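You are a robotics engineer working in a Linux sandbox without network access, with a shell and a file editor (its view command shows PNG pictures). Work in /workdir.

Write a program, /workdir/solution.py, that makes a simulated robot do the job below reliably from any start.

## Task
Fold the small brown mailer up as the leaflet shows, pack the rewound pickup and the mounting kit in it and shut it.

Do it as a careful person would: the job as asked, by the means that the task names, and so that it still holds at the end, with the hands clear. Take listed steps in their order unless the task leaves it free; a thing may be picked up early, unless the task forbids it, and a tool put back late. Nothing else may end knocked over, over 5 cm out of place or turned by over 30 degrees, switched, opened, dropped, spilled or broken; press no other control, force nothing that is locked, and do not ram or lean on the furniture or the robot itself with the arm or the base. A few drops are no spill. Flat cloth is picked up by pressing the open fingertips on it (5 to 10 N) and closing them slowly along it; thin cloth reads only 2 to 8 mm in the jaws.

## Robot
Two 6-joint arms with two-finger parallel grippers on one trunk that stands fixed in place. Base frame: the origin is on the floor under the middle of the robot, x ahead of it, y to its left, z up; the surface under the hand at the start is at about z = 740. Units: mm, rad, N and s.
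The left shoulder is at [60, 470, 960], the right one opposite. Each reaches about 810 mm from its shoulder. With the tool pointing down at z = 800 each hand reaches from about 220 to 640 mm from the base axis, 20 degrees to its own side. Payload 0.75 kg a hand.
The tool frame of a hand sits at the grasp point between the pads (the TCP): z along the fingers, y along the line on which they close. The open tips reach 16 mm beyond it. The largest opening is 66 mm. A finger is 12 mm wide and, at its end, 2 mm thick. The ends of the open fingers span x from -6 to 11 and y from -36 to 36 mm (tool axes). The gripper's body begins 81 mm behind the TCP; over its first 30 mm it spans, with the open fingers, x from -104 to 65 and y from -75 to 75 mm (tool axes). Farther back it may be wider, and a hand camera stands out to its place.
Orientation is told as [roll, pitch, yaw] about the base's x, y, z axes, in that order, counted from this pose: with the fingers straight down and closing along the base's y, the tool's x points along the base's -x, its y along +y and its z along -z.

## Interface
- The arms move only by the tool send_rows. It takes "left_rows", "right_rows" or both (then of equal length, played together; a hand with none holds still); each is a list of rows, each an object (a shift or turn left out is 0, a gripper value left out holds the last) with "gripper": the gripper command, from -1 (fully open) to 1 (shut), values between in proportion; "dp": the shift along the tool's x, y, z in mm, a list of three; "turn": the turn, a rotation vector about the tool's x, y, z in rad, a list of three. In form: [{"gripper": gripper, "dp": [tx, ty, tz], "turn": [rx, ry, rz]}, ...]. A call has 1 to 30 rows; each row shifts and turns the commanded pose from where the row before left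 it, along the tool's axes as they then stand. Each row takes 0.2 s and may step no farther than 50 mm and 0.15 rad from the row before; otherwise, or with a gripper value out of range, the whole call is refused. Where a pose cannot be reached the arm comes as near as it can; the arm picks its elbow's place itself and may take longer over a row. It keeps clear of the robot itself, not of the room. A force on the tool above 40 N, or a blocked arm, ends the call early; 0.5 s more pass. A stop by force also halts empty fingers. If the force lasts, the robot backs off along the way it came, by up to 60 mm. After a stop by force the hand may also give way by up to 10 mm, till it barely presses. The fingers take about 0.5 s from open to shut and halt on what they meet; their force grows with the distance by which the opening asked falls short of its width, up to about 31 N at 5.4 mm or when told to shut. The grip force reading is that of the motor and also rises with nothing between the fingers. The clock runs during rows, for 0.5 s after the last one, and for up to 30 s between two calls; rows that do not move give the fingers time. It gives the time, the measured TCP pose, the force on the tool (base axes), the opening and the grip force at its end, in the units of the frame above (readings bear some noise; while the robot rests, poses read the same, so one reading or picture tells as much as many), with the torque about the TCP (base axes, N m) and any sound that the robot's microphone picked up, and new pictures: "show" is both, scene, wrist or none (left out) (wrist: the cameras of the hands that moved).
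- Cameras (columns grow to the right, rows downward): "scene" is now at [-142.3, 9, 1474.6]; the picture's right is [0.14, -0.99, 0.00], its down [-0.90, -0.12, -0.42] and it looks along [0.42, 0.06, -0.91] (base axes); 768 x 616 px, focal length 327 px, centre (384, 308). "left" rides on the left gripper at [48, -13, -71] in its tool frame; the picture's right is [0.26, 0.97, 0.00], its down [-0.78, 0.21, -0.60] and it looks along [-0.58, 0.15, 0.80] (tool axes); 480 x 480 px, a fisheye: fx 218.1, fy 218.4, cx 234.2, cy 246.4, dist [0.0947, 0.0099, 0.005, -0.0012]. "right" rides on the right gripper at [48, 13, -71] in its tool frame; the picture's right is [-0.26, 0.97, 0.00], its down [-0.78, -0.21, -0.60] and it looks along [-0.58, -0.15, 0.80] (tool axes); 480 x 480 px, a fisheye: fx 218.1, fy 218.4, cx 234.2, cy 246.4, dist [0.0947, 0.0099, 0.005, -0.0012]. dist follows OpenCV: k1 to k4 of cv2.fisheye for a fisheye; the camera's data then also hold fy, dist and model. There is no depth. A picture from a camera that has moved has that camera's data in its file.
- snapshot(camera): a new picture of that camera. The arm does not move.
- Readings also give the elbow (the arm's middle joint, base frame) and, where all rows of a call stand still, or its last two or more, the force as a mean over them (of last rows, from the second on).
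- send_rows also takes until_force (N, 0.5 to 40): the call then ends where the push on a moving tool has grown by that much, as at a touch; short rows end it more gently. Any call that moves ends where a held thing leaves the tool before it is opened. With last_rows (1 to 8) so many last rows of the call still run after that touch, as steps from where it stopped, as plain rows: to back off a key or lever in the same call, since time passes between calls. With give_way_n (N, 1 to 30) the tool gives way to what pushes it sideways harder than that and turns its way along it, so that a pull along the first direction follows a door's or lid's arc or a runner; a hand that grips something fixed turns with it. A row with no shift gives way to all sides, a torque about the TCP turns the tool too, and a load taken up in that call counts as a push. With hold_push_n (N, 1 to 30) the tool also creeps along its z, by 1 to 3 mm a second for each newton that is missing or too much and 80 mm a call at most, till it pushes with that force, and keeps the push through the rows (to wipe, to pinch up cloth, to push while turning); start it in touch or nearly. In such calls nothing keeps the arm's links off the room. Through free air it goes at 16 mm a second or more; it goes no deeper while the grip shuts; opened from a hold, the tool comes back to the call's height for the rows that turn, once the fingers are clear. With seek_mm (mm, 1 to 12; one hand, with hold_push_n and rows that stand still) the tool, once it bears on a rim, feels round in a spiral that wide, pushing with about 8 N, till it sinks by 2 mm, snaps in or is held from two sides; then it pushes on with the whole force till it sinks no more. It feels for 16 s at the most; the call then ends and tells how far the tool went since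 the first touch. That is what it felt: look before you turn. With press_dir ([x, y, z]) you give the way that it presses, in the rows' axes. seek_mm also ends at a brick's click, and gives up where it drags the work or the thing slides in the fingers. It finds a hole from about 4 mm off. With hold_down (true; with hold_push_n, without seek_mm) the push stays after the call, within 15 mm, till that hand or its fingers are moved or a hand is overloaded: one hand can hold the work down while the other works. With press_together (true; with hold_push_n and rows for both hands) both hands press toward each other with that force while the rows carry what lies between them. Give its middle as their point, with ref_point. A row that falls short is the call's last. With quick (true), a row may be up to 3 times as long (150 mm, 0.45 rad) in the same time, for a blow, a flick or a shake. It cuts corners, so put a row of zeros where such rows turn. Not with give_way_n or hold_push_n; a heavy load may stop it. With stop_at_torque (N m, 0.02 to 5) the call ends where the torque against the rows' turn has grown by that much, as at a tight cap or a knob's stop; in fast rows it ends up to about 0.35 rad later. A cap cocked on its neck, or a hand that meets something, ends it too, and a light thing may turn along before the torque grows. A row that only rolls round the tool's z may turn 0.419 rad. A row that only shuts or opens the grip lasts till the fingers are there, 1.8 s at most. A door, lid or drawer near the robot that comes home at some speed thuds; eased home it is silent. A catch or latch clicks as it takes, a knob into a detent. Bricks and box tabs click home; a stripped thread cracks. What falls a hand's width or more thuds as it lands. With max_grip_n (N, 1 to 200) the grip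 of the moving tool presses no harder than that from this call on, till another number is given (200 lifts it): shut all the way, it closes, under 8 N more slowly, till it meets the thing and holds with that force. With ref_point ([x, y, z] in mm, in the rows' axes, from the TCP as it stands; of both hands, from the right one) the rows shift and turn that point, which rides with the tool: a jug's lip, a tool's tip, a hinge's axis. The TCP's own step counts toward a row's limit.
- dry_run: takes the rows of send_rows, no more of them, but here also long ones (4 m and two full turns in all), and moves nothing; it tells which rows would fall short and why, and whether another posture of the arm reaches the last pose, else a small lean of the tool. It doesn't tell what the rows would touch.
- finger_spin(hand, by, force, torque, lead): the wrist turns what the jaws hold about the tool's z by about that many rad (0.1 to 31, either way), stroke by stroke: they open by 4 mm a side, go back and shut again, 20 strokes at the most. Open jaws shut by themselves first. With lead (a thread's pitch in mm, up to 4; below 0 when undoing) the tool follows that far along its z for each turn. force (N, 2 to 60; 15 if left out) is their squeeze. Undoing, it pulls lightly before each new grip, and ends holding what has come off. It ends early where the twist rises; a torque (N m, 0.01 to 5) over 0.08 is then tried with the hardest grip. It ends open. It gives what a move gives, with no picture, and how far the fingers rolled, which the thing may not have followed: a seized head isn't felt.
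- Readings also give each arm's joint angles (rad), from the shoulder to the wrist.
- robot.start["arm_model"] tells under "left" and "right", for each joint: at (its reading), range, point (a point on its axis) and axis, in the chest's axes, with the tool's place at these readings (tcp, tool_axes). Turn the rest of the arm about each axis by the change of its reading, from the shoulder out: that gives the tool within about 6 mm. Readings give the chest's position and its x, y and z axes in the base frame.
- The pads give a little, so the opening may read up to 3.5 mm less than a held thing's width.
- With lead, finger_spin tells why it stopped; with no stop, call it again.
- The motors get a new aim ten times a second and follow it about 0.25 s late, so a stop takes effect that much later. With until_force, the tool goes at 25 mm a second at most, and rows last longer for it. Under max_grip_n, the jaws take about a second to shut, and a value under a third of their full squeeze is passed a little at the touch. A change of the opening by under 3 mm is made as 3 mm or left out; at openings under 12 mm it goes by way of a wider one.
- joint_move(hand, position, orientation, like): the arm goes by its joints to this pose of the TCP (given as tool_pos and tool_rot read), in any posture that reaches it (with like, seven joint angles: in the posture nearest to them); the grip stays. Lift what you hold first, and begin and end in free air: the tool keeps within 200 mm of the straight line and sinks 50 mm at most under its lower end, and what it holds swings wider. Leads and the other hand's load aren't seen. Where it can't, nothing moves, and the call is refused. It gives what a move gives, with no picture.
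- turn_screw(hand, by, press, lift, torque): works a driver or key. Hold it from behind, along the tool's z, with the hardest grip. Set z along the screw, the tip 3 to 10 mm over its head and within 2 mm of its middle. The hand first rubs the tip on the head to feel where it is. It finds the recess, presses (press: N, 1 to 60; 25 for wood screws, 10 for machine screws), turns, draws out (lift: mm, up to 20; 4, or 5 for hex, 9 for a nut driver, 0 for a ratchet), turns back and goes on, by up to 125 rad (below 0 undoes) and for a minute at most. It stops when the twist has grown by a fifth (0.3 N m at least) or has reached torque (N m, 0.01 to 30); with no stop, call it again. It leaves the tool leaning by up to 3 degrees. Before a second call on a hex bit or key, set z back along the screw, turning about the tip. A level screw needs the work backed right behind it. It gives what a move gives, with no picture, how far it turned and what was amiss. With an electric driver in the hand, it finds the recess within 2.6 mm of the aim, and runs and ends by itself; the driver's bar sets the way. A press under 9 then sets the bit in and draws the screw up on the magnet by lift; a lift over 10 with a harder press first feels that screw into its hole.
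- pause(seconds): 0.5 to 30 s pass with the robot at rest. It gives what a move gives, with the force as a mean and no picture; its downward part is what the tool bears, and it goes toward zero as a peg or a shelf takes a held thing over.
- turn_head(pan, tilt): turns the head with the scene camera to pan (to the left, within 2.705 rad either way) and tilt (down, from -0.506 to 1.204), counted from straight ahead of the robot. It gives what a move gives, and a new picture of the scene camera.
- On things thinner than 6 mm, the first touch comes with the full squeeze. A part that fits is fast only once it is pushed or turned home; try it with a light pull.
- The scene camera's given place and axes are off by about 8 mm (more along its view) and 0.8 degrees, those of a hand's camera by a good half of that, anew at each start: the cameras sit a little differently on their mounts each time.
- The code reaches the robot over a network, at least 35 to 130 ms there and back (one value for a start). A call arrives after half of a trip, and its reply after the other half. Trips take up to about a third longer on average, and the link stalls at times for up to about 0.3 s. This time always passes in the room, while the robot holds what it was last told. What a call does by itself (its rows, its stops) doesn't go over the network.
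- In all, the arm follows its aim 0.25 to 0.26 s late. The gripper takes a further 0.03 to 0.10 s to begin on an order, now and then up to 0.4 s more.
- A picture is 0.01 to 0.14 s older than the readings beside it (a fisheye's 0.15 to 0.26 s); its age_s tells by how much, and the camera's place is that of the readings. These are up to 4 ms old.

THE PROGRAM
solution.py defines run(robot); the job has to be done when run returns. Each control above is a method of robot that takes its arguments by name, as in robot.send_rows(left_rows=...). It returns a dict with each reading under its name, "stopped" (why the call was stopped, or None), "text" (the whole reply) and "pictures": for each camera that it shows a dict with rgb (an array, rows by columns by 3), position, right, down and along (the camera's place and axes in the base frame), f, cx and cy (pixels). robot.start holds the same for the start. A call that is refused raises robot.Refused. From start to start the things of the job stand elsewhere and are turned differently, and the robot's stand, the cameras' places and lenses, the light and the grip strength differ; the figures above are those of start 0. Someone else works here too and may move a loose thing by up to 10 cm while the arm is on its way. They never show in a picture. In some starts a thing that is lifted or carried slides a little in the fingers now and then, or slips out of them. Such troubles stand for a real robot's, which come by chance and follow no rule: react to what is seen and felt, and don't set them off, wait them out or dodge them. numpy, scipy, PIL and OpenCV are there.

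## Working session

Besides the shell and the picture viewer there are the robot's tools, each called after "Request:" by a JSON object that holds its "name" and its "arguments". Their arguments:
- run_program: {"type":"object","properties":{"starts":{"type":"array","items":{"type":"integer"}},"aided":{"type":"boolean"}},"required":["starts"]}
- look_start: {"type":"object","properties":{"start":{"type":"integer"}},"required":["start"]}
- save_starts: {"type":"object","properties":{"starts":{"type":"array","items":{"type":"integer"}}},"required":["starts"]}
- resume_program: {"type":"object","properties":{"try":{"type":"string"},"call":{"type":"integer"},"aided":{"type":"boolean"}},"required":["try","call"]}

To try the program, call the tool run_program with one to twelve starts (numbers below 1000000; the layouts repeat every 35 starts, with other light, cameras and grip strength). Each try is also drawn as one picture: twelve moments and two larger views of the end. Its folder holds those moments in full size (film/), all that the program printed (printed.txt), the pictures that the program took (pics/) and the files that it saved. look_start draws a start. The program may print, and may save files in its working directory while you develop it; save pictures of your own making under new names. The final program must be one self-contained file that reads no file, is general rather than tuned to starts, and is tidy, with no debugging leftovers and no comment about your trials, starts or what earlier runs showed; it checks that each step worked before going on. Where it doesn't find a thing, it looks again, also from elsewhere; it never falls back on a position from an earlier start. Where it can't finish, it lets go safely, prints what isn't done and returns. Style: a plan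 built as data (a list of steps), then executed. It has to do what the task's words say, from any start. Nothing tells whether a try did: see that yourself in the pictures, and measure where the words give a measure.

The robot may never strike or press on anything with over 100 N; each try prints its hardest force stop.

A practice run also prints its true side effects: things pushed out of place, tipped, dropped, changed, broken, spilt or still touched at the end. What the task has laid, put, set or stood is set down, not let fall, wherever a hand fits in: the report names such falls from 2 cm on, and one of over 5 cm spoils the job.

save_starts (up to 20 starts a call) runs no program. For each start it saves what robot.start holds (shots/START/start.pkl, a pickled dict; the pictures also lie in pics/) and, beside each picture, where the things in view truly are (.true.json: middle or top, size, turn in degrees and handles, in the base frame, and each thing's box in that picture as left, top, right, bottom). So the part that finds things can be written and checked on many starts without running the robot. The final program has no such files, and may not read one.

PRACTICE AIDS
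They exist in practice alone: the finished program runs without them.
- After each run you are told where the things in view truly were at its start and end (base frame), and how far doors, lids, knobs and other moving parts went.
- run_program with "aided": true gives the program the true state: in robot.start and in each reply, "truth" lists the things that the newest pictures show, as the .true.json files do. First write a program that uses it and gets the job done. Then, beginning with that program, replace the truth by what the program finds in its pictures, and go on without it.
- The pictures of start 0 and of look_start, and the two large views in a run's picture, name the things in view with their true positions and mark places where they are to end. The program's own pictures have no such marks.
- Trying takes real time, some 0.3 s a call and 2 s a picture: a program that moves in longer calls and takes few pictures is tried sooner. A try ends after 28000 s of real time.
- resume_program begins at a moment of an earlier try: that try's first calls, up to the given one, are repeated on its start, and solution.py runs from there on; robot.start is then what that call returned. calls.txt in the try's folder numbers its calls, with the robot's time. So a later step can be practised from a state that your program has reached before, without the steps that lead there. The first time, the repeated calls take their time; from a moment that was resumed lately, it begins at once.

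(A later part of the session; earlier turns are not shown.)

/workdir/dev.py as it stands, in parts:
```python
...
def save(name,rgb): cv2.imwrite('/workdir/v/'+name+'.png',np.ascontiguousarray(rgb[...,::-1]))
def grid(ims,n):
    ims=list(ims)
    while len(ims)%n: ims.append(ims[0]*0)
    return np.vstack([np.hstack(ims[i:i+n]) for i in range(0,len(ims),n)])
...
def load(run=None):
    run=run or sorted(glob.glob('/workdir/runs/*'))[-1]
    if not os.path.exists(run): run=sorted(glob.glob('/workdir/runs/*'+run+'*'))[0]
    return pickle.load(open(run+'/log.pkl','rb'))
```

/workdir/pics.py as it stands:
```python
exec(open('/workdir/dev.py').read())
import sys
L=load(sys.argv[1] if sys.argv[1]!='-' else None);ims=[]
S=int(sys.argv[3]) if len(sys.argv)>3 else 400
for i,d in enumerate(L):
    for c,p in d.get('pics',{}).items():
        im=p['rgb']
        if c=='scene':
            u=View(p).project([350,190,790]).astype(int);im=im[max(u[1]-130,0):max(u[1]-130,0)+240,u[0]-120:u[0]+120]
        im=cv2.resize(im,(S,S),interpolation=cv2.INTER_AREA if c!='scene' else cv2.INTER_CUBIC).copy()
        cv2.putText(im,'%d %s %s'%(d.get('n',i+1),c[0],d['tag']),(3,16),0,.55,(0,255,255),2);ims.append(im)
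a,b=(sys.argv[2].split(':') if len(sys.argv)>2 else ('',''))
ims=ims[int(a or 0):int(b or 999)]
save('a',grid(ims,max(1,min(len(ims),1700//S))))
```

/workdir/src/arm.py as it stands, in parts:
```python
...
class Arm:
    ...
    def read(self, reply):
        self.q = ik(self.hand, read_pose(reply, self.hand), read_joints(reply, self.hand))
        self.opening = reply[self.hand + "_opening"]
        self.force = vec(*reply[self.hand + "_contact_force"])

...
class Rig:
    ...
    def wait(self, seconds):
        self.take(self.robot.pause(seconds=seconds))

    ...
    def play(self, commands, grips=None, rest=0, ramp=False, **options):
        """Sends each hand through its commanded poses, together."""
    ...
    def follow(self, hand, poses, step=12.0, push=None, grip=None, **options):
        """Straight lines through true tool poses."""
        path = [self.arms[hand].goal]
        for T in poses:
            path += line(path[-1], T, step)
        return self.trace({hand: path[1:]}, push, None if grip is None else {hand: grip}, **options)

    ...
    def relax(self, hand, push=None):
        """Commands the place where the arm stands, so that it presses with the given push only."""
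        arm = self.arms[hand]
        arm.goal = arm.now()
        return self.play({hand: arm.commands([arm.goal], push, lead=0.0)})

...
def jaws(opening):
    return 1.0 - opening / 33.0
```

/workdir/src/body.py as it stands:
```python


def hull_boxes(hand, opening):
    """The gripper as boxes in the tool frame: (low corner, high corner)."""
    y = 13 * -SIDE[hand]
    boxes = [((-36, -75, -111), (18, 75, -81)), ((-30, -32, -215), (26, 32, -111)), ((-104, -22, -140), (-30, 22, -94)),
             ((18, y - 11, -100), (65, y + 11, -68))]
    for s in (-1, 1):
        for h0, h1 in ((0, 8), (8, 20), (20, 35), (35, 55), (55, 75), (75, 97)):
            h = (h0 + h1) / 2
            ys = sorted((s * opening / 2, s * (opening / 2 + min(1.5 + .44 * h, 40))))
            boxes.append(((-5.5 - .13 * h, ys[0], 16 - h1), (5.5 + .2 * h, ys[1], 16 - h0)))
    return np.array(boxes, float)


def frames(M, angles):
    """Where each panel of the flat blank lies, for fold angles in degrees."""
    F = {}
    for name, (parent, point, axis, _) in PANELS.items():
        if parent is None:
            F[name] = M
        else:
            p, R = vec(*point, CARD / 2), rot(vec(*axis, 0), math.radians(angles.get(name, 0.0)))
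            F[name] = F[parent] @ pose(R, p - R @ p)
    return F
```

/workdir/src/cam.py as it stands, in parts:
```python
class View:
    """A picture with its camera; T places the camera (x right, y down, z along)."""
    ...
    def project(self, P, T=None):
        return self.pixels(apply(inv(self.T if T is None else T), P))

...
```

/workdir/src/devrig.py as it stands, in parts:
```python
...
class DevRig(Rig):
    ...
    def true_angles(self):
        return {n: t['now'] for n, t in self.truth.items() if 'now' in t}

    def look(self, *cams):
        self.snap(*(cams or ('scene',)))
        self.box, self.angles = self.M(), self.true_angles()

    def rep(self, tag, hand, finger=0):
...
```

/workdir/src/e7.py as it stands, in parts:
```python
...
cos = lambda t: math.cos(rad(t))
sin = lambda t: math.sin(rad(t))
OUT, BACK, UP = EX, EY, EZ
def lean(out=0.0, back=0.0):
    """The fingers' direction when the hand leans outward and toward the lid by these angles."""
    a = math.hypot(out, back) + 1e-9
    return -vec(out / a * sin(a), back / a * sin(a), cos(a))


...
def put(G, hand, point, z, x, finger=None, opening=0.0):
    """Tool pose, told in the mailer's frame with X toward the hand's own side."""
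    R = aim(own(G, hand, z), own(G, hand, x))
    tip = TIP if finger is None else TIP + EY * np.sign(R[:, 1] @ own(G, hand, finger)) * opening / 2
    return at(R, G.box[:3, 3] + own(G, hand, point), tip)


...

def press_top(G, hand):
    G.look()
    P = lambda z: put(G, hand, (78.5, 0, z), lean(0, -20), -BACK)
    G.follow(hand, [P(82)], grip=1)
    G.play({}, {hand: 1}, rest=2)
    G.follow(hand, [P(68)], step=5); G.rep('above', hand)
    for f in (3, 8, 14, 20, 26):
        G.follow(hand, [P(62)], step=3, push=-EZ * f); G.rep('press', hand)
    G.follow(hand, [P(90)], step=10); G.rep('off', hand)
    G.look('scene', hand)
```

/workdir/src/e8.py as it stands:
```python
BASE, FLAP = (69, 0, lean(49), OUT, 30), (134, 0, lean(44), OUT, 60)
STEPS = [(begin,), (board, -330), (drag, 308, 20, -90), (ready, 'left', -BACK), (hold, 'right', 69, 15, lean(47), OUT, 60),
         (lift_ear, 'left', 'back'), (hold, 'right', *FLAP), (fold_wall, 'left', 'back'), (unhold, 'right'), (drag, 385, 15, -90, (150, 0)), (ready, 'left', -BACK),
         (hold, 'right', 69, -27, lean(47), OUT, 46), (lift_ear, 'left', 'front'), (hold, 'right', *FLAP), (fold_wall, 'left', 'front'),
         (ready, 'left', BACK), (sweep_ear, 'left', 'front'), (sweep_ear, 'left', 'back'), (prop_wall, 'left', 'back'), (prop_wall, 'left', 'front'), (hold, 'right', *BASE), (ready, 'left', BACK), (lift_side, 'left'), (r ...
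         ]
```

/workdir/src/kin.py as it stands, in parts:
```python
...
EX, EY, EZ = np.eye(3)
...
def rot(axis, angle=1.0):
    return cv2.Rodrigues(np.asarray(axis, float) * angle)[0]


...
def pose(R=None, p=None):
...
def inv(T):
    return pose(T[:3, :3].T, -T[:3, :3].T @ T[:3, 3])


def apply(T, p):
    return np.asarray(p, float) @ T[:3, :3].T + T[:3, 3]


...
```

Request:
{"name": "resume_program", "arguments": {"try": "040_start7", "call": 184, "aided": true}}

```text
start 7: the program ran to its end; ended at 363 s after 12 calls; force stops 1, the hardest at 40 N; side effects: parcel goods was pushed out of place; pickup mailer is still touched; picture: runs/041_start7/film.png
truly, at the start (base frame, mm): small brown mailer middle [302.0, 68.0, 741.0], turned -88.0 degrees; rewound pickup middle [410.0, -174.0, 756.0], turned 130.0 degrees; small brown mailer inside top [306.0, 68.0, 743.0], turned -88.0 degrees; mounting kit middle [347.0, -226.0, 756.0], turned 130.0 degrees; small brown mailer back wall middle [383.0, 71.0, 741.0], turned to -0.0 degrees (shut 90.0, open 0.0); small brown mailer left back ear middle [378.0, 173.0, 741.0], turned to 0.0 degrees (shut 90.0, open 0.0); small brown mailer left outer wall middle [298.0, 181.0, 741.0], turned to -0.0 degrees (shut 90.0, open 0.0); small brown mailer front wall middle [222.0, 65.0, 741.0], turned to 0.0 degrees (shut 90.0, open 0.0); small brown mailer left wall top middle [297.0, 214.0, 741.0], turned to -0.0 degrees (shut 90.0, open 0.0); small brown mailer left front ear middle [219.0, 168.0, 741.0], turned to -0.0 degrees (shut 90.0, open 0.0); small brown mailer lid middle [463.0, 74.0, 741.0], turned to -0.0 degrees (shut 90.0, open 0.0); small brown mailer right back ear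 middle [385.0, -31.0, 741.0], turned to 0.0 degrees (shut 90.0, open 0.0); small brown mailer left lid wing middle [459.0, 167.0, 741.0], turned to 0.0 degrees (shut 90.0, open 0.0); small brown mailer left inner wall middle [296.0, 246.0, 741.0], turned to -0.0 degrees (shut 90.0, open 0.0); small brown mailer right outer wall middle [306.0, -45.0, 741.0], turned to -0.0 degrees (shut 90.0, open 0.0); small brown mailer right front ear middle [226.0, -37.0, 741.0], turned to -0.0 degrees (shut 90.0, open 0.0)
truly, at the end (base frame, mm): small brown mailer middle [387.0, 6.0, 741.0], turned -92.0 degrees; rewound pickup middle [412.0, -306.0, 756.0], turned 126.0 degrees; small brown mailer inside top [391.0, 6.0, 743.0], turned -92.0 degrees; mounting kit middle [346.0, -354.0, 756.0], turned 126.0 degrees; small brown mailer right outer wall middle [384.0, -107.0, 742.0], turned to 0.1 degrees (shut 90.0, open 0.0); small brown mailer left wall top middle [390.0, 86.0, 802.0], turned to 69.6 degrees (shut 90.0, open 0.0); small brown mailer right back ear middle [443.0, -98.0, 769.0], turned to -12.5 degrees (shut 90.0, open 0.0); small brown mailer right front ear middle [324.0, -94.0, 769.0], turned to -12.9 degrees (shut 90.0, open 0.0); small brown mailer left lid wing middle [450.0, 97.0, 850.0], turned to 1.5 degrees (shut 90.0, open 0.0); small brown mailer right wall top middle [382.0, -140.0, 742.0], turned to 0.6 degrees (shut 90.0, open 0.0); small brown mailer left inner wall middle [390.0, 82.0, 774.0], turned to 108.6 degrees (shut 90.0, open 0.0); small brown mailer left outer wall middle [390.0, 89.0, 771.0], turned to 89.8 degrees (shut 90.0, open 0.0); small brown mailer left front ear middle [358.0, 87.0, 772.0], turned to 89.4 degrees (shut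 90.0, open 0.0); small brown mailer left back ear middle [421.0, 85.0, 771.0], turned to 89.5 degrees (shut 90.0, open 0.0); small brown mailer back wall middle [441.0, 4.0, 771.0], turned to 84.9 degrees (shut 90.0, open 0.0); small brown mailer front wall middle [333.0, 8.0, 770.0], turned to 83.6 degrees (shut 90.0, open 0.0)
truly, parts that move: small brown mailer back wall turns from 90 (shut) to 0 (open) degrees: -0 at the start, -0 to 86.7 on the way, 84.9 at the end; small brown mailer left back ear turns from 90 (shut) to 0 (open) degrees: 0 at the start, 0 to 141.2 on the way, 89.5 at the end; small brown mailer left outer wall turns from 90 (shut) to 0 (open) degrees: -0 at the start, -0 to 90.5 on the way, 89.8 at the end; small brown mailer front wall turns from 90 (shut) to 0 (open) degrees: 0 at the start, 0 to 92.8 on the way, 83.6 at the end; small brown mailer left wall top turns from 90 (shut) to 0 (open) degrees: -0 at the start, -0.1 to 91.2 on the way, 69.6 at the end; small brown mailer left front ear turns from 90 (shut) to 0 (open) degrees: -0 at the start, -0 to 135.7 on the way, 89.4 at the end; small brown mailer lid turns from 90 (shut) to 0 (open) degrees: -0 at the start, -0 to 2.9 on the way, 1.4 at the end; small brown mailer right back ear turns from 90 (shut) to 0 (open) degrees: 0 at the start, -12.6 to 0 on the way, -12.5 at the end
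```

```bash
cd /workdir && ./o 220
```

```text
-- 24 press_top ['left'] from call 184 t 353.3
188 above   l at -80 -2 68 err -1 -2 0 F 1 1 5 op 0/24 | back=85 front=84 lbe=90 lfe=90 li=109 lo=90 lt=70 rbe=-12 rfe=-13 | 386 7 -91  
189 press   l at -79 -2 64 err -0 -2 2 F 1 -2 13 op 0/24 |  | 386 7 -91  lo/+0 lt/-0 li/-0
190 press   l at -79 -2 64 err -0 -2 2 F -12 -11 16 op 0/24 |  | 386 7 -91  lo/+0 lt/-0 li/-0
191 press   l at -79 -2 64 err -0 -2 2 F -13 -11 23 op 0/24 |  | 386 7 -91  lo/+0 lt/-0 li/-0
192 press   l at -79 -1 64 err -1 -1 2 F -18 -14 29 op 0/24 |  | 386 7 -91  lo/+0 lt/-0 li/-0
   !! 193 stopped in row 1 (left hand): the force on the tool passed its limit at 40 N (the readings []
193 press   l at -82 -3 65 err 0 0 0 F -2 -1 1 op 0/0 |  | 387 6 -92  lt/-0 li/-0
194 off     l at -74 -1 101 err 6 1 11 F -0 1 -8 op 0/0 |  | 387 6 -92  
```

```bash
cd /workdir && python3 - <<'E'
import pickle,glob,re
for r in sorted(glob.glob('/workdir/runs/*'))[-25:]:
    try: L=pickle.load(open(r+'/log.pkl','rb'))
    except Exception as e: continue
    keys=set()
    for d in L:
        if 'text' in d:
            keys|=set(d)
            if re.search('click|sound|heard|thud|micro',d['text']): print(r,d['n'],re.findall('.*(?:click|sound|heard|thud|micro).*',d['text']))
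print(keys)
L=pickle.load(open('/workdir/runs/041_start7/log.pkl','rb'))
d=[d for d in L if d.get('truth')][-1]
for t in d['truth']:
    if 'left' in t['name'] or t['name']=='small brown mailer': print({k:v for k,v in t.items() if k not in('box',)})
print([d for d in L if d.get('n')==193][0]['text'][:900])
E
python3 pics.py 041 -1: 900
```

```text
{'chest position', 'left_gripper_force', 'now', 'text', 'right_tool_rot', "left joints allow a turn about the tool's z of", 'head pan, tilt', 'left_mean force', 'right_tool_pos', 'n', 'left_elbow', 'truth', 'right_moment', 'left_joint angles', 'cmd', 'time', 'right_mean force', 'left_tool_pos', 'right_gripper_force', 'left_contact_force', 'stopped', 'left_moment', 'goal', 'left_opening', 'right_contact_force', 'tag', 'right_opening', 'stops so far', 'left_tool_rot', 'chest axes', 'right_joint angles', 'stopped in row 1 (left hand)', 'right_elbow'}
{'name': 'small brown mailer', 'centre': [387.0, 6.0, 741.0], 'size': [166.0, 103.0, 3.0], 'yaw': -92.0, 'tilt': 0, 'foot_top_z': [740.0, 743.0]}
{'name': 'small brown mailer left wall top', 'centre': [390.0, 86.0, 802.0], 'moves': 'turns', 'axis': [1.0, -0.03, 0.0], 'pivot': [390.0, 89.0, 801.0], 'now': 69.6, 'shut_open': [90.0, 0.0]}
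{'name': 'small brown mailer left lid wing', 'centre': [450.0, 97.0, 850.0], 'handles': [[451.0, 118.0, 861.0]], 'moves': 'turns', 'axis': [0.07, 0.0, 1.0], 'pivot': [450.0, 76.0, 848.0], 'now': 1.5, 'shut_open': [90.0, 0.0]}
{'name': 'small brown mailer left inner wall', 'centre': [390.0, 82.0, 774.0], 'handles': [[390.0, 81.0, 753.0]], 'moves': 'turns', 'axis': [1.0, -0.03, 0.0], 'pivot': [390.0, 83.0, 803.0], 'now': 108.6, 'shut_open': [90.0, 0.0]}
{'name': 'small brown mailer left outer wall', 'centre': [390.0, 89.0, 771.0], 'moves': 'turns', 'axis': [1.0, -0.03, 0.0], 'pivot': [390.0, 89.0, 741.0], 'now': 89.8, 'shut_open': [90.0, 0.0]}
{'name': 'small brown mailer left front ear', 'centre': [358.0, 87.0, 772.0], 'handles': [[375.0, 86.0, 770.0]], 'moves': 'turns', 'axis': [0.11, 0.0, -0.99], 'pivot': [335.0, 87.0, 772.0], 'now': 89.4, 'shut_open': [90.0, 0.0]}
{'name': 'small brown mailer left back ear', 'centre': [421.0, 85.0, 771.0], 'handles': [[404.0, 86.0, 769.0]], 'moves': 'turns', 'axis': [0.09, 0.0, 1.0], 'pivot': [444.0, 84.0, 772.0], 'now': 89.5, 'shut_open': [90.0, 0.0]}
time: 361.5
left_tool_pos: [390.8, 100.3, 819.9]
left_tool_rot: [0.061, -0.347, 0.005]
left_contact_force: [-1.3, 2.3, 0.9]
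left_moment: [0.14, 0.08, 0.03]
left_opening: 0.0
left_gripper_force: 0.1
left_joint angles: [0.969, 0.588, 0.0, 1.58, -0.424, 0.871, 1.241]
left_elbow: [183.1, 291.8, 1176.2]
right_tool_pos: [390.6, -72.8, 763.9]
right_tool_rot: [-0.014, -0.881, 1.583]
right_contact_force: [1.7, 2.3, 1.2]
right_moment: [-0.06, -0.03, -0.1]
right_opening: 29.5
right_gripper_force: 0.1
right_joint angles: [0.635, 0.737, 0.0, 1.826, 1.634, 0.667, -2.368]
right_elbow: [258.0, -323.9, 1142.1]
left joints allow a turn about the tool's z of: [4.189, -1.745]
chest position: [-0.1, 0.2, 960.1]
chest axes: [[1.0, 0.0, 0.0], [0.0, 1.0, -0.0001], [0.0, 0.0001, 1.0]]
head pan, tilt: [-0.026, 1.098]
stops so far: 1, the hardest at 40 N
stopped in row 1 (left hand): the force on the tool passed i
```

View /workdir/v/a.png

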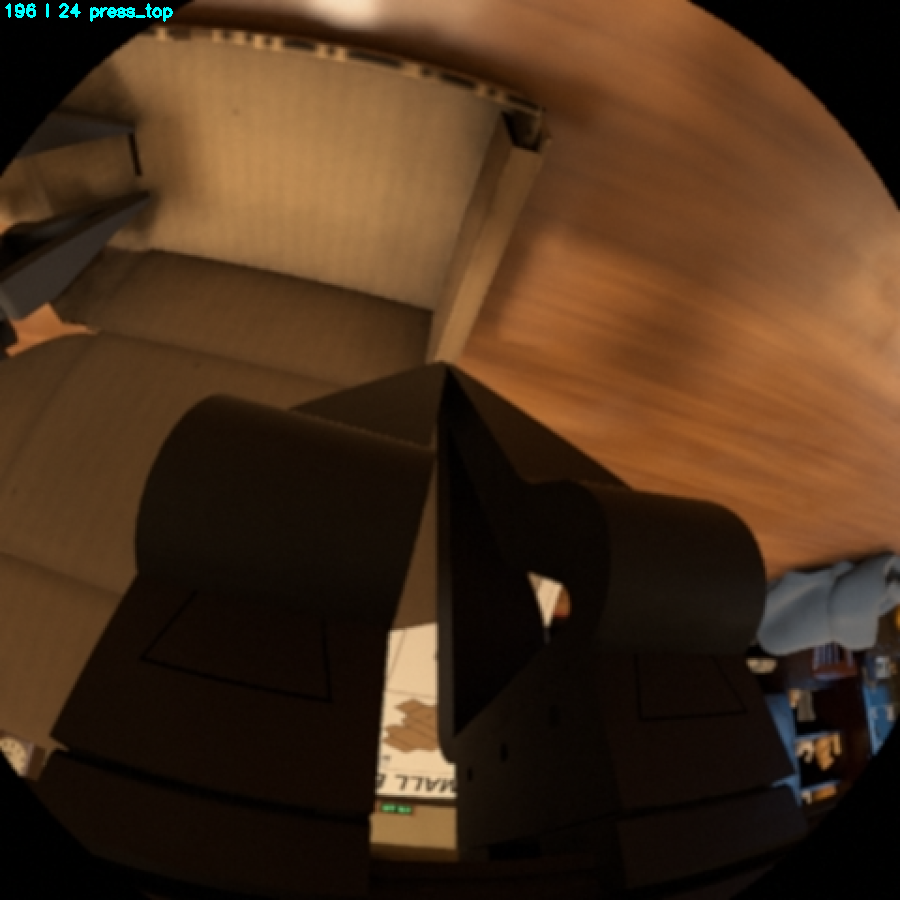

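```bash
cd /workdir && python3 - <<'E'
s=open('src/e7.py').read()
a=s.index('def press_top')
s=s[:a]+'''def press_top(G, hand):
    G.look()
    P = lambda z, X=79: put(G, hand, (X, 3, z), lean(0, -25), -BACK)
    G.follow(hand, [P(82), P(16)], step=8, grip=jaws(30)); G.rep('astride', hand)
    G.play({}, {hand: 1}, rest=6); G.rep('shut', hand)
    G.wait(1); G.rep('shut', hand)
    G.follow(hand, [P(14)], step=3, push=-EZ * 10); G.rep('down', hand)
    G.follow(hand, [P(20)], step=3); G.rep('up', hand)
    G.play({}, {hand: jaws(30)}, rest=2); G.rep('open', hand)
    G.follow(hand, [P(82)], step=12)
    G.play({}, {hand: 1}, rest=2)
    G.follow(hand, [P(68)], step=5); G.rep('above', hand)
    for f in (3, 10, 16):
        G.follow(hand, [P(62)], step=3, push=-EZ * f); G.rep('press', hand)
    G.follow(hand, [P(90)], step=10); G.rep('off', hand)
    G.look('scene', hand)


'''
open('src/e7.py','w').write(s)
E
./mk -r 040 184 kin.py cam.py model.py body.py arm.py devrig.py e7.py e8.py
```

```text
(no output)
```

Request:
{"name": "resume_program", "arguments": {"try": "040_start7", "call": 184, "aided": true}}

```text
start 7: the program ran to its end; ended at 372 s after 16 calls; force stops 0; side effects: parcel goods was pushed out of place; pickup mailer is still touched; picture: runs/042_start7/film.png
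truly, at the start (base frame, mm): small brown mailer middle [302.0, 68.0, 741.0], turned -88.0 degrees; rewound pickup middle [410.0, -174.0, 756.0], turned 130.0 degrees; small brown mailer inside top [306.0, 68.0, 743.0], turned -88.0 degrees; mounting kit middle [347.0, -226.0, 756.0], turned 130.0 degrees; small brown mailer back wall middle [383.0, 71.0, 741.0], turned to -0.0 degrees (shut 90.0, open 0.0); small brown mailer left back ear middle [378.0, 173.0, 741.0], turned to 0.0 degrees (shut 90.0, open 0.0); small brown mailer left outer wall middle [298.0, 181.0, 741.0], turned to -0.0 degrees (shut 90.0, open 0.0); small brown mailer front wall middle [222.0, 65.0, 741.0], turned to 0.0 degrees (shut 90.0, open 0.0); small brown mailer left wall top middle [297.0, 214.0, 741.0], turned to -0.0 degrees (shut 90.0, open 0.0); small brown mailer left front ear middle [219.0, 168.0, 741.0], turned to -0.0 degrees (shut 90.0, open 0.0); small brown mailer lid middle [463.0, 74.0, 741.0], turned to -0.0 degrees (shut 90.0, open 0.0); small brown mailer right back ear middle [385.0, -31.0, 741.0], turned to 0.0 degrees (shut 90.0, open 0.0); small brown mailer left lid wing middle [459.0, 167.0, 741.0], turned to 0.0 degrees (shut 90.0, open 0.0); small brown mailer left inner wall middle [296.0, 246.0, 741.0], turned to -0.0 degrees (shut 90.0, open 0.0); small brown mailer right outer wall middle [306.0, -45.0, 741.0], turned to -0.0 degrees (shut 90.0, open 0.0); small brown mailer right front ear middle [226.0, -37.0, 741.0], turned to -0.0 degrees (shut 90.0, open 0.0)
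truly, at the end (base frame, mm): small brown mailer middle [386.0, 8.0, 741.0], turned -91.0 degrees; rewound pickup middle [412.0, -306.0, 756.0], turned 126.0 degrees; small brown mailer inside top [390.0, 8.0, 743.0], turned -91.0 degrees; mounting kit middle [346.0, -354.0, 756.0], turned 126.0 degrees; small brown mailer right outer wall middle [383.0, -105.0, 742.0], turned to 0.7 degrees (shut 90.0, open 0.0); small brown mailer left inner wall middle [388.0, 100.0, 803.0], turned to 64.9 degrees (shut 90.0, open 0.0); small brown mailer right back ear middle [443.0, -95.0, 769.0], turned to -12.5 degrees (shut 90.0, open 0.0); small brown mailer left lid wing middle [447.0, 100.0, 850.0], turned to 1.5 degrees (shut 90.0, open 0.0); small brown mailer right front ear middle [324.0, -92.0, 769.0], turned to -12.9 degrees (shut 90.0, open 0.0); small brown mailer right wall top middle [383.0, -138.0, 742.0], turned to 0.6 degrees (shut 90.0, open 0.0); small brown mailer left wall top middle [389.0, 128.0, 791.0], turned to 46.1 degrees (shut 90.0, open 0.0); small brown mailer left front ear middle [355.0, 92.0, 772.0], turned to 81.5 degrees (shut 90.0, open 0.0); small brown mailer left back ear middle [419.0, 90.0, 771.0], turned to 83.7 degrees (shut 90.0, open 0.0); small brown mailer left outer wall middle [388.0, 110.0, 765.0], turned to 50.9 degrees (shut 90.0, open 0.0); small brown mailer back wall middle [440.0, 7.0, 771.0], turned to 84.9 degrees (shut 90.0, open 0.0); small brown mailer right inner wall middle [382.0, -170.0, 743.0], turned to 0.1 degrees (shut 90.0, open 0.0)
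truly, parts that move: small brown mailer back wall turns from 90 (shut) to 0 (open) degrees: -0 at the start, -0 to 85 on the way, 84.9 at the end; small brown mailer left back ear turns from 90 (shut) to 0 (open) degrees: 0 at the start, 0 to 89.5 on the way, 83.7 at the end; small brown mailer left outer wall turns from 90 (shut) to 0 (open) degrees: -0 at the start, -0 to 90 on the way, 50.9 at the end; small brown mailer front wall turns from 90 (shut) to 0 (open) degrees: 0 at the start, 0 to 83.7 on the way, 83.6 at the end; small brown mailer left wall top turns from 90 (shut) to 0 (open) degrees: -0 at the start, -0 to 70.2 on the way, 46.1 at the end; small brown mailer left front ear turns from 90 (shut) to 0 (open) degrees: -0 at the start, -0 to 92.4 on the way, 81.5 at the end; small brown mailer lid turns from 90 (shut) to 0 (open) degrees: -0 at the start, -0 to -0 on the way, -0 at the end; small brown mailer right back ear turns from 90 (shut) to 0 (open) degrees: 0 at the start, -12.5 to 0 on the way, -12.5 at the end
```

```bash
cd /workdir && ./o 220
```

```text
-- 24 press_top ['left'] from call 184 t 353.3
186 astride l at -81 3 14 err -2 -0 -2 F 0 -0 6 op 30/0 | back=85 front=84 lbe=90 lfe=90 li=109 lo=90 lt=70 rbe=-12 rfe=-13 | 386 7 -91  
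187 shut    l at -80 3 14 err -2 -0 -2 F -2 -2 7 op 8/31 |  | 386 8 -91  lo/+0 lt/+4 li/-3
188 shut    l at -80 3 14 err -2 -0 -2 F -2 -2 7 op 8/31 |  | 386 8 -91  lo/+0 lt/+4 li/-3
189 down    l at -80 3 14 err -2 -0 0 F -12 -8 19 op 8/32 |  | 386 8 -91  lo/+4 lt/+4 li/-0
190 up      l at -79 3 16 err -1 -1 -4 F 6 5 -11 op 8/31 |  | 386 8 -91 1 lo/+3 lt/+3 li/-2
191 open    l at -76 3 23 err 2 -0 3 F 8 5 -7 op 30/1 | li=94 lt=67 | 386 8 -91  li/-0
194 above   l at -79 2 69 err -1 -1 1 F 2 2 6 op 0/23 | lbe=84 lfe=81 li=65 lo=51 lt=48 | 386 8 -91  li/-0
195 press   l at -77 2 64 err 2 -1 2 F 1 -0 10 op 0/23 | lfe=89 li=68 | 386 8 -91  li/-0
196 press   l at -77 3 64 err 2 -1 2 F -9 -9 14 op 0/23 |  | 386 8 -91  li/-0
197 press   l at -76 3 64 err 3 -1 2 F 9 2 27 op 0/23 | lfe=92 li=72 lo=55 | 386 8 -91  li/+0
198 off     l at -79 4 92 err -0 1 2 F -0 -0 -8 op 0/23 | lfe=82 li=65 lo=51 | 386 8 -91  
```

```bash
cd /workdir && cat > tr.py <<'E'
import pickle,glob,sys,math
L=pickle.load(open(sorted(glob.glob('/workdir/runs/*'+sys.argv[1]+'*'))[0]+'/log.pkl','rb'))
side=sys.argv[3] if len(sys.argv)>3 else 'left'
for d in L:
    if d.get('truth') and d['n']>=int(sys.argv[2]):
        t={x['name'][19:]:x.get('now') for x in d['truth']}
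        try: a,b,c=t[side+' outer wall'],t[side+' wall top'],t[side+' inner wall']
        except KeyError: continue
        r=math.radians
        X=83.2+59.1*math.cos(r(a))+6.7*math.cos(r(a+b))+60*math.cos(r(a+b+c)); z=1.5+59.1*math.sin(r(a))+6.7*math.sin(r(a+b))+60*math.sin(r(a+b+c))
        print(d['n'],d.get(side+'_opening'),a,b,c,'tab X %.1f z %.1f'%(X,z),t.get(side+' front ear'),t.get(side+' back ear'),t.get('front wall'),t.get('back wall'))
E
python3 tr.py 042 185; python3 - <<'E'
exec(open('/workdir/dev.py').read())
# close view of slot and tab from flat pictures
import glob
best=[]
for r in sorted(glob.glob('/workdir/runs/*')):
    try: L=pickle.load(open(r+'/log.pkl','rb'))
    except Exception: continue
    for d in L:
        for c,p in d.get('pics',{}).items():
            if c!='scene' and d.get('truth'):
                m=[t for t in d['truth'] if t['name']=='small brown mailer']
                if m:
                    M=pose(rot(EZ,math.radians(m[0]['yaw'])),m[0]['centre'][:2]+[740])
                    v=View(p)
                    for k,P in enumerate(((-76,0,3),(76,0,3),(-207,0,3))):
                        q=apply(inv(v.T)@M,P)
                        if q[2]>.6*np.linalg.norm(q): best.append((np.linalg.norm(q),r,d.get('n'),c,k))
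best.sort();print(best[:14])
E
```

```text
185 None 89.8 69.5 108.9 tab X 75.3 z 3.0 89.5 89.5 83.7 85.0
186 29.5 89.8 69.5 108.8 tab X 75.1 z 3.0 89.5 89.5 83.6 85.0
187 8.3 90.0 69.8 110.3 tab X 77.0 z 2.9 89.5 89.5 83.6 85.0
188 8.3 90.0 69.8 110.3 tab X 77.0 z 2.9 89.5 89.5 83.6 85.0
189 8.3 90.0 70.2 109.9 tab X 77.0 z 2.9 89.5 89.5 83.7 85.0
190 8.3 90.0 69.4 110.6 tab X 76.9 z 3.0 89.5 89.5 83.6 85.0
191 30.2 88.4 66.7 94.4 tab X 57.8 z 7.2 89.2 89.2 83.6 85.0
192 30.2 51.4 48.2 64.9 tab X 61.1 z 70.3 81.3 83.7 None 85.0
193 0.0 51.4 48.2 64.9 tab X 61.1 z 70.3 81.3 83.7 None 85.0
194 0.0 51.4 48.2 64.9 tab X 61.1 z 70.3 81.3 83.7 None 85.0
195 0.0 53.1 50.3 68.1 tab X 57.8 z 64.1 89.1 83.7 None 85.0
196 0.0 53.2 50.2 68.3 tab X 57.7 z 64.0 89.3 83.7 None 85.0
197 0.0 54.8 46.4 72.3 tab X 56.4 z 63.2 92.4 85.9 None 84.9
198 0.0 50.9 46.1 64.9 tab X 62.6 z 72.7 81.5 83.7 None 84.9
199 None 50.9 46.1 64.9 tab X 62.6 z 72.7 81.5 83.7 None 84.9
200 None 50.9 46.1 64.9 tab X 62.6 z 72.7 81.5 83.7 None 84.9
[(np.float64(81.5104297870876), '/workdir/runs/028_start7', 111, 'right', 1), (np.float64(87.78758454360158), '/workdir/runs/024_start7', 146, 'right', 1), (np.float64(88.47027326330726), '/workdir/runs/007_start7', None, 'right', 1), (np.float64(90.39432974344466), '/workdir/runs/005_start7', None, 'right', 1), (np.float64(93.87784616191405), '/workdir/runs/011_start7', None, 'left', 2), (np.float64(94.93805382575204), '/workdir/runs/037_start7', 168, 'right', 1), (np.float64(95.03339612607253), '/workdir/runs/038_start7', 171, 'right', 1), (np.float64(95.06992163665646), '/workdir/runs/011_start7', None, 'left', 2), (np.float64(99.39659156290791), '/workdir/runs/009_start7', None, 'left', 2), (np.float64(99.96532920850638), '/workdir/runs/009_start7', None, 'left',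 2), (np.float64(102.89770688712652), '/workdir/runs/031_start7', 88, 'right', 1), (np.float64(103.49108930636055), '/workdir/runs/007_start7', None, 'right', 1), (np.float64(103.51835818631939), '/workdir/runs/007_start7', None, 'right', 1), (np.float64(103.75466631479011), '/workdir/runs/008_start7', None, 'left', 0)]
```

```bash
cd /workdir && python3 - <<'E'
exec(open('/workdir/dev.py').read())
ims=[]
for r,n,c,P in (('028',111,'right',(76,0,3)),('024',146,'right',(76,0,3)),('037',168,'right',(76,0,3)),('031',88,'right',(76,0,3)),('041',196,'left',(76,0,3)),('042',200,'left',(-62,0,72))):
    d=[d for d in load(r) if d.get('n')==n and 'pics' in d][0]
    m=[t for t in d['truth'] if t['name']=='small brown mailer'][0]
    M=pose(rot(EZ,math.radians(m['yaw'])),m['centre'][:2]+[740])
    v=View(d['pics'][c]); u=v.project(apply(M,P)).astype(int)
    im=cv2.copyMakeBorder(v.rgb,80,80,80,80,0)[u[1]:u[1]+160,u[0]:u[0]+160]
    ims.append(cv2.resize(np.clip((im/255.)**.6*255,0,255).astype(np.uint8),(520,520),interpolation=cv2.INTER_CUBIC))
save('a',grid(ims,3))
E
```

```text
(no output)
```

View /workdir/v/a.png

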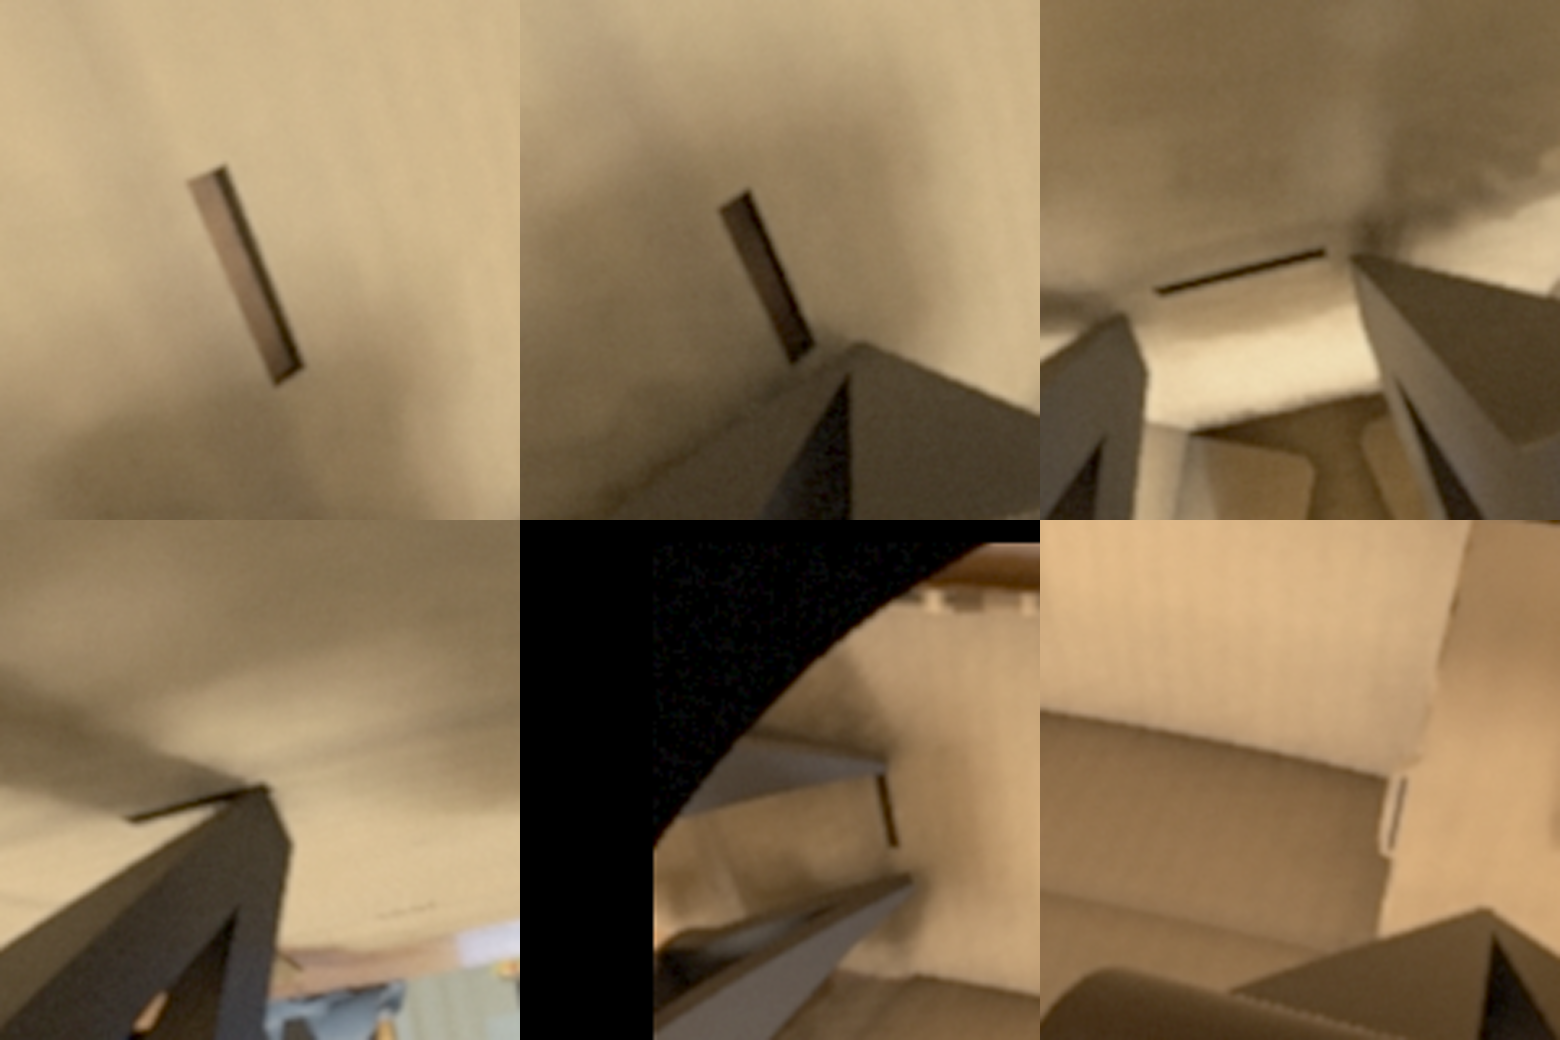

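```bash
cd /workdir
python3 - <<'E'
s=open('src/e7.py').read()
a=s.index('def press_top')
s=s[:a]+'''def press_top(G, hand):
    G.look()
    P = lambda z, X=80: put(G, hand, (X, 3, z), lean(0, -25), -BACK)
    G.follow(hand, [P(82), P(24)], step=8, grip=jaws(26)); G.rep('astride', hand)
    G.follow(hand, [P(12)], step=1, grip=1, max_grip_n=5); G.rep('shut5', hand)
    G.follow(hand, [P(6)], step=1); G.rep('down', hand)
    G.relax(hand, -EZ * 2)
    G.play({}, {hand: jaws(26)}, rest=2); G.rep('open', hand)
    if G.true_angles()[hand + ' top'] < 80:
        G.follow(hand, [P(25), P(20)], step=5)
        G.play({}, {hand: 1}, rest=6, max_grip_n=200); G.rep('shut', hand)
        G.play({}, {hand: jaws(26)}, rest=2); G.rep('open', hand)
    G.follow(hand, [P(82)], step=12)
    G.play({}, {hand: 1}, rest=2)
    G.follow(hand, [P(68, 78)], step=5); G.rep('above', hand)
    for f in (3, 10, 16):
        G.follow(hand, [P(62, 78)], step=3, push=-EZ * f); G.rep('press', hand)
    G.follow(hand, [P(90)], step=10); G.rep('off', hand)
    G.look('scene', hand)


'''
open('src/e7.py','w').write(s)
E
./mk -r 040 184 kin.py cam.py model.py body.py arm.py devrig.py e7.py e8.py
```

```text
(no output)
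```

Request:
{"name": "resume_program", "arguments": {"try": "040_start7", "call": 184, "aided": true}}

```text
start 7: the program ran to its end; ended at 377 s after 18 calls; force stops 0; side effects: parcel goods was pushed out of place; pickup mailer is still touched; picture: runs/043_start7/film.png
truly, at the start (base frame, mm): small brown mailer middle [302.0, 68.0, 741.0], turned -88.0 degrees; rewound pickup middle [410.0, -174.0, 756.0], turned 130.0 degrees; small brown mailer inside top [306.0, 68.0, 743.0], turned -88.0 degrees; mounting kit middle [347.0, -226.0, 756.0], turned 130.0 degrees; small brown mailer back wall middle [383.0, 71.0, 741.0], turned to -0.0 degrees (shut 90.0, open 0.0); small brown mailer left back ear middle [378.0, 173.0, 741.0], turned to 0.0 degrees (shut 90.0, open 0.0); small brown mailer left outer wall middle [298.0, 181.0, 741.0], turned to -0.0 degrees (shut 90.0, open 0.0); small brown mailer front wall middle [222.0, 65.0, 741.0], turned to 0.0 degrees (shut 90.0, open 0.0); small brown mailer left wall top middle [297.0, 214.0, 741.0], turned to -0.0 degrees (shut 90.0, open 0.0); small brown mailer left front ear middle [219.0, 168.0, 741.0], turned to -0.0 degrees (shut 90.0, open 0.0); small brown mailer lid middle [463.0, 74.0, 741.0], turned to -0.0 degrees (shut 90.0, open 0.0); small brown mailer right back ear middle [385.0, -31.0, 741.0], turned to 0.0 degrees (shut 90.0, open 0.0); small brown mailer left lid wing middle [459.0, 167.0, 741.0], turned to 0.0 degrees (shut 90.0, open 0.0); small brown mailer left inner wall middle [296.0, 246.0, 741.0], turned to -0.0 degrees (shut 90.0, open 0.0); small brown mailer right outer wall middle [306.0, -45.0, 741.0], turned to -0.0 degrees (shut 90.0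, open 0.0); small brown mailer right front ear middle [226.0, -37.0, 741.0], turned to -0.0 degrees (shut 90.0, open 0.0)
truly, at the end (base frame, mm): small brown mailer middle [386.0, 7.0, 741.0], turned -91.0 degrees; rewound pickup middle [412.0, -306.0, 756.0], turned 126.0 degrees; small brown mailer inside top [390.0, 7.0, 743.0], turned -91.0 degrees; mounting kit middle [346.0, -354.0, 756.0], turned 126.0 degrees; small brown mailer right outer wall middle [383.0, -106.0, 742.0], turned to 0.0 degrees (shut 90.0, open 0.0); small brown mailer left inner wall middle [388.0, 98.0, 802.0], turned to 64.6 degrees (shut 90.0, open 0.0); small brown mailer right back ear middle [443.0, -96.0, 769.0], turned to -12.5 degrees (shut 90.0, open 0.0); small brown mailer left lid wing middle [448.0, 99.0, 850.0], turned to 1.5 degrees (shut 90.0, open 0.0); small brown mailer right front ear middle [324.0, -93.0, 769.0], turned to -12.9 degrees (shut 90.0, open 0.0); small brown mailer right wall top middle [383.0, -138.0, 742.0], turned to 0.6 degrees (shut 90.0, open 0.0); small brown mailer left wall top middle [389.0, 127.0, 791.0], turned to 47.8 degrees (shut 90.0, open 0.0); small brown mailer left front ear middle [356.0, 91.0, 772.0], turned to 81.4 degrees (shut 90.0, open 0.0); small brown mailer left back ear middle [420.0, 89.0, 771.0], turned to 83.7 degrees (shut 90.0, open 0.0); small brown mailer left outer wall middle [389.0, 109.0, 765.0], turned to 51.8 degrees (shut 90.0, open 0.0); small brown mailer back wall middle [440.0, 6.0, 771.0], turned to 85.0 degrees (shut 90.0, open 0.0); small brown mailer front wall middle [331.0, 9.0, 770.0], turned to 83.7 degrees (shut 90.0, open 0.0)
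truly, parts that move: small brown mailer back wall turns from 90 (shut) to 0 (open) degrees: -0 at the start, -0 to 85 on the way, 85 at the end; small brown mailer left back ear turns from 90 (shut) to 0 (open) degrees: 0 at the start, 0 to 91.1 on the way, 83.7 at the end; small brown mailer left outer wall turns from 90 (shut) to 0 (open) degrees: -0 at the start, -0 to 90.6 on the way, 51.8 at the end; small brown mailer front wall turns from 90 (shut) to 0 (open) degrees: 0 at the start, 0 to 83.7 on the way, 83.7 at the end; small brown mailer left wall top turns from 90 (shut) to 0 (open) degrees: -0 at the start, -0 to 70.3 on the way, 47.8 at the end; small brown mailer left front ear turns from 90 (shut) to 0 (open) degrees: -0 at the start, -0 to 91 on the way, 81.4 at the end; small brown mailer lid turns from 90 (shut) to 0 (open) degrees: -0 at the start, -0 to -0 on the way, -0 at the end; small brown mailer right back ear turns from 90 (shut) to 0 (open) degrees: 0 at the start, -12.5 to 0 on the way, -12.5 at the end
```

```bash
cd /workdir && ./o 220; python3 tr.py 043 185
```

```text
-- 24 press_top ['left'] from call 184 t 353.3
186 astride l at -82 3 23 err -2 0 -1 F 2 1 6 op 26/0 | back=85 front=84 lbe=90 lfe=90 li=109 lo=90 lt=70 rbe=-12 rfe=-13 | 386 7 -91  
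187 shut5   l at -79 4 18 err 1 1 6 F -10 -8 10 op 10/4 |  | 386 7 -91  lo/+0 lt/+3 li/-0
188 down    l at -79 4 13 err 1 1 7 F -7 -3 9 op 10/4 |  | 386 7 -91  lo/+0 lt/+3 li/-0
190 open    l at -79 4 12 err 0 -0 -1 F 6 6 -2 op 26/0 |  | 386 7 -91  
192 shut    l at -80 4 21 err 0 1 1 F -4 -6 7 op 8/31 |  | 386 7 -91  lo/+0 lt/+3 li/-3
193 open    l at -79 5 21 err 1 2 1 F -2 -4 3 op 26/0 |  | 386 7 -91  
196 above   l at -80 2 67 err -2 -1 -1 F -3 -0 4 op 0/22 |  | 386 7 -91  lt/-0 li/-0
197 press   l at -79 2 65 err -1 -1 3 F -5 -4 11 op 0/23 |  | 386 7 -91  lo/+0 lt/-0 li/-0
198 press   l at -79 3 65 err -1 -0 3 F -15 -10 20 op 0/23 |  | 386 7 -91  lo/+0 lt/-0 li/-0
199 press   l at -79 3 65 err -1 -0 3 F -13 -9 27 op 0/23 |  | 386 7 -91  lo/+0 lt/-0 li/-0
200 off     l at -80 3 92 err -0 0 2 F -0 -1 -8 op 0/23 | lbe=84 lfe=81 li=65 lo=52 lt=48 | 386 7 -91  
185 None 89.8 69.5 108.9 tab X 75.3 z 3.0 89.5 89.5 83.7 85.0
186 25.6 89.8 69.5 108.8 tab X 75.1 z 3.0 89.5 89.5 83.6 85.0
187 10.4 89.8 69.5 109.0 tab X 75.4 z 3.0 89.5 89.5 83.6 85.0
188 10.4 89.8 69.5 109.0 tab X 75.4 z 3.0 89.5 89.5 83.6 85.0
189 10.4 89.8 69.5 109.1 tab X 75.5 z 3.0 89.5 89.5 83.6 85.0
190 26.3 89.8 69.5 109.1 tab X 75.5 z 3.0 89.5 89.5 83.6 85.0
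191 26.3 89.8 69.5 109.1 tab X 75.5 z 3.0 89.5 89.5 83.6 85.0
192 8.3 90.0 70.3 109.8 tab X 77.0 z 2.9 89.5 89.5 83.7 85.0
193 26.3 89.8 69.5 108.9 tab X 75.3 z 3.0 89.5 89.5 83.7 85.0
194 26.3 89.8 69.5 108.9 tab X 75.3 z 3.0 89.5 89.5 83.7 85.0
195 0.0 89.8 69.5 108.9 tab X 75.3 z 3.0 89.5 89.5 83.7 85.0
196 0.0 89.8 69.5 108.8 tab X 75.1 z 3.0 89.5 89.5 83.7 85.0
197 0.0 90.4 68.7 109.6 tab X 75.2 z 3.0 90.1 90.1 83.6 85.0
198 0.0 90.5 68.7 109.6 tab X 75.2 z 3.0 90.8 91.0 83.6 85.0
199 0.0 90.6 68.7 109.6 tab X 75.2 z 3.0 91.0 91.1 83.6 85.0
200 0.0 51.8 47.8 64.6 tab X 60.9 z 70.9 81.4 83.7 83.7 85.0
201 None 51.8 47.8 64.6 tab X 60.9 z 70.9 81.4 83.7 83.7 85.0
202 None 51.8 47.8 64.6 tab X 60.9 z 70.9 81.4 83.7 83.7 85.0
```

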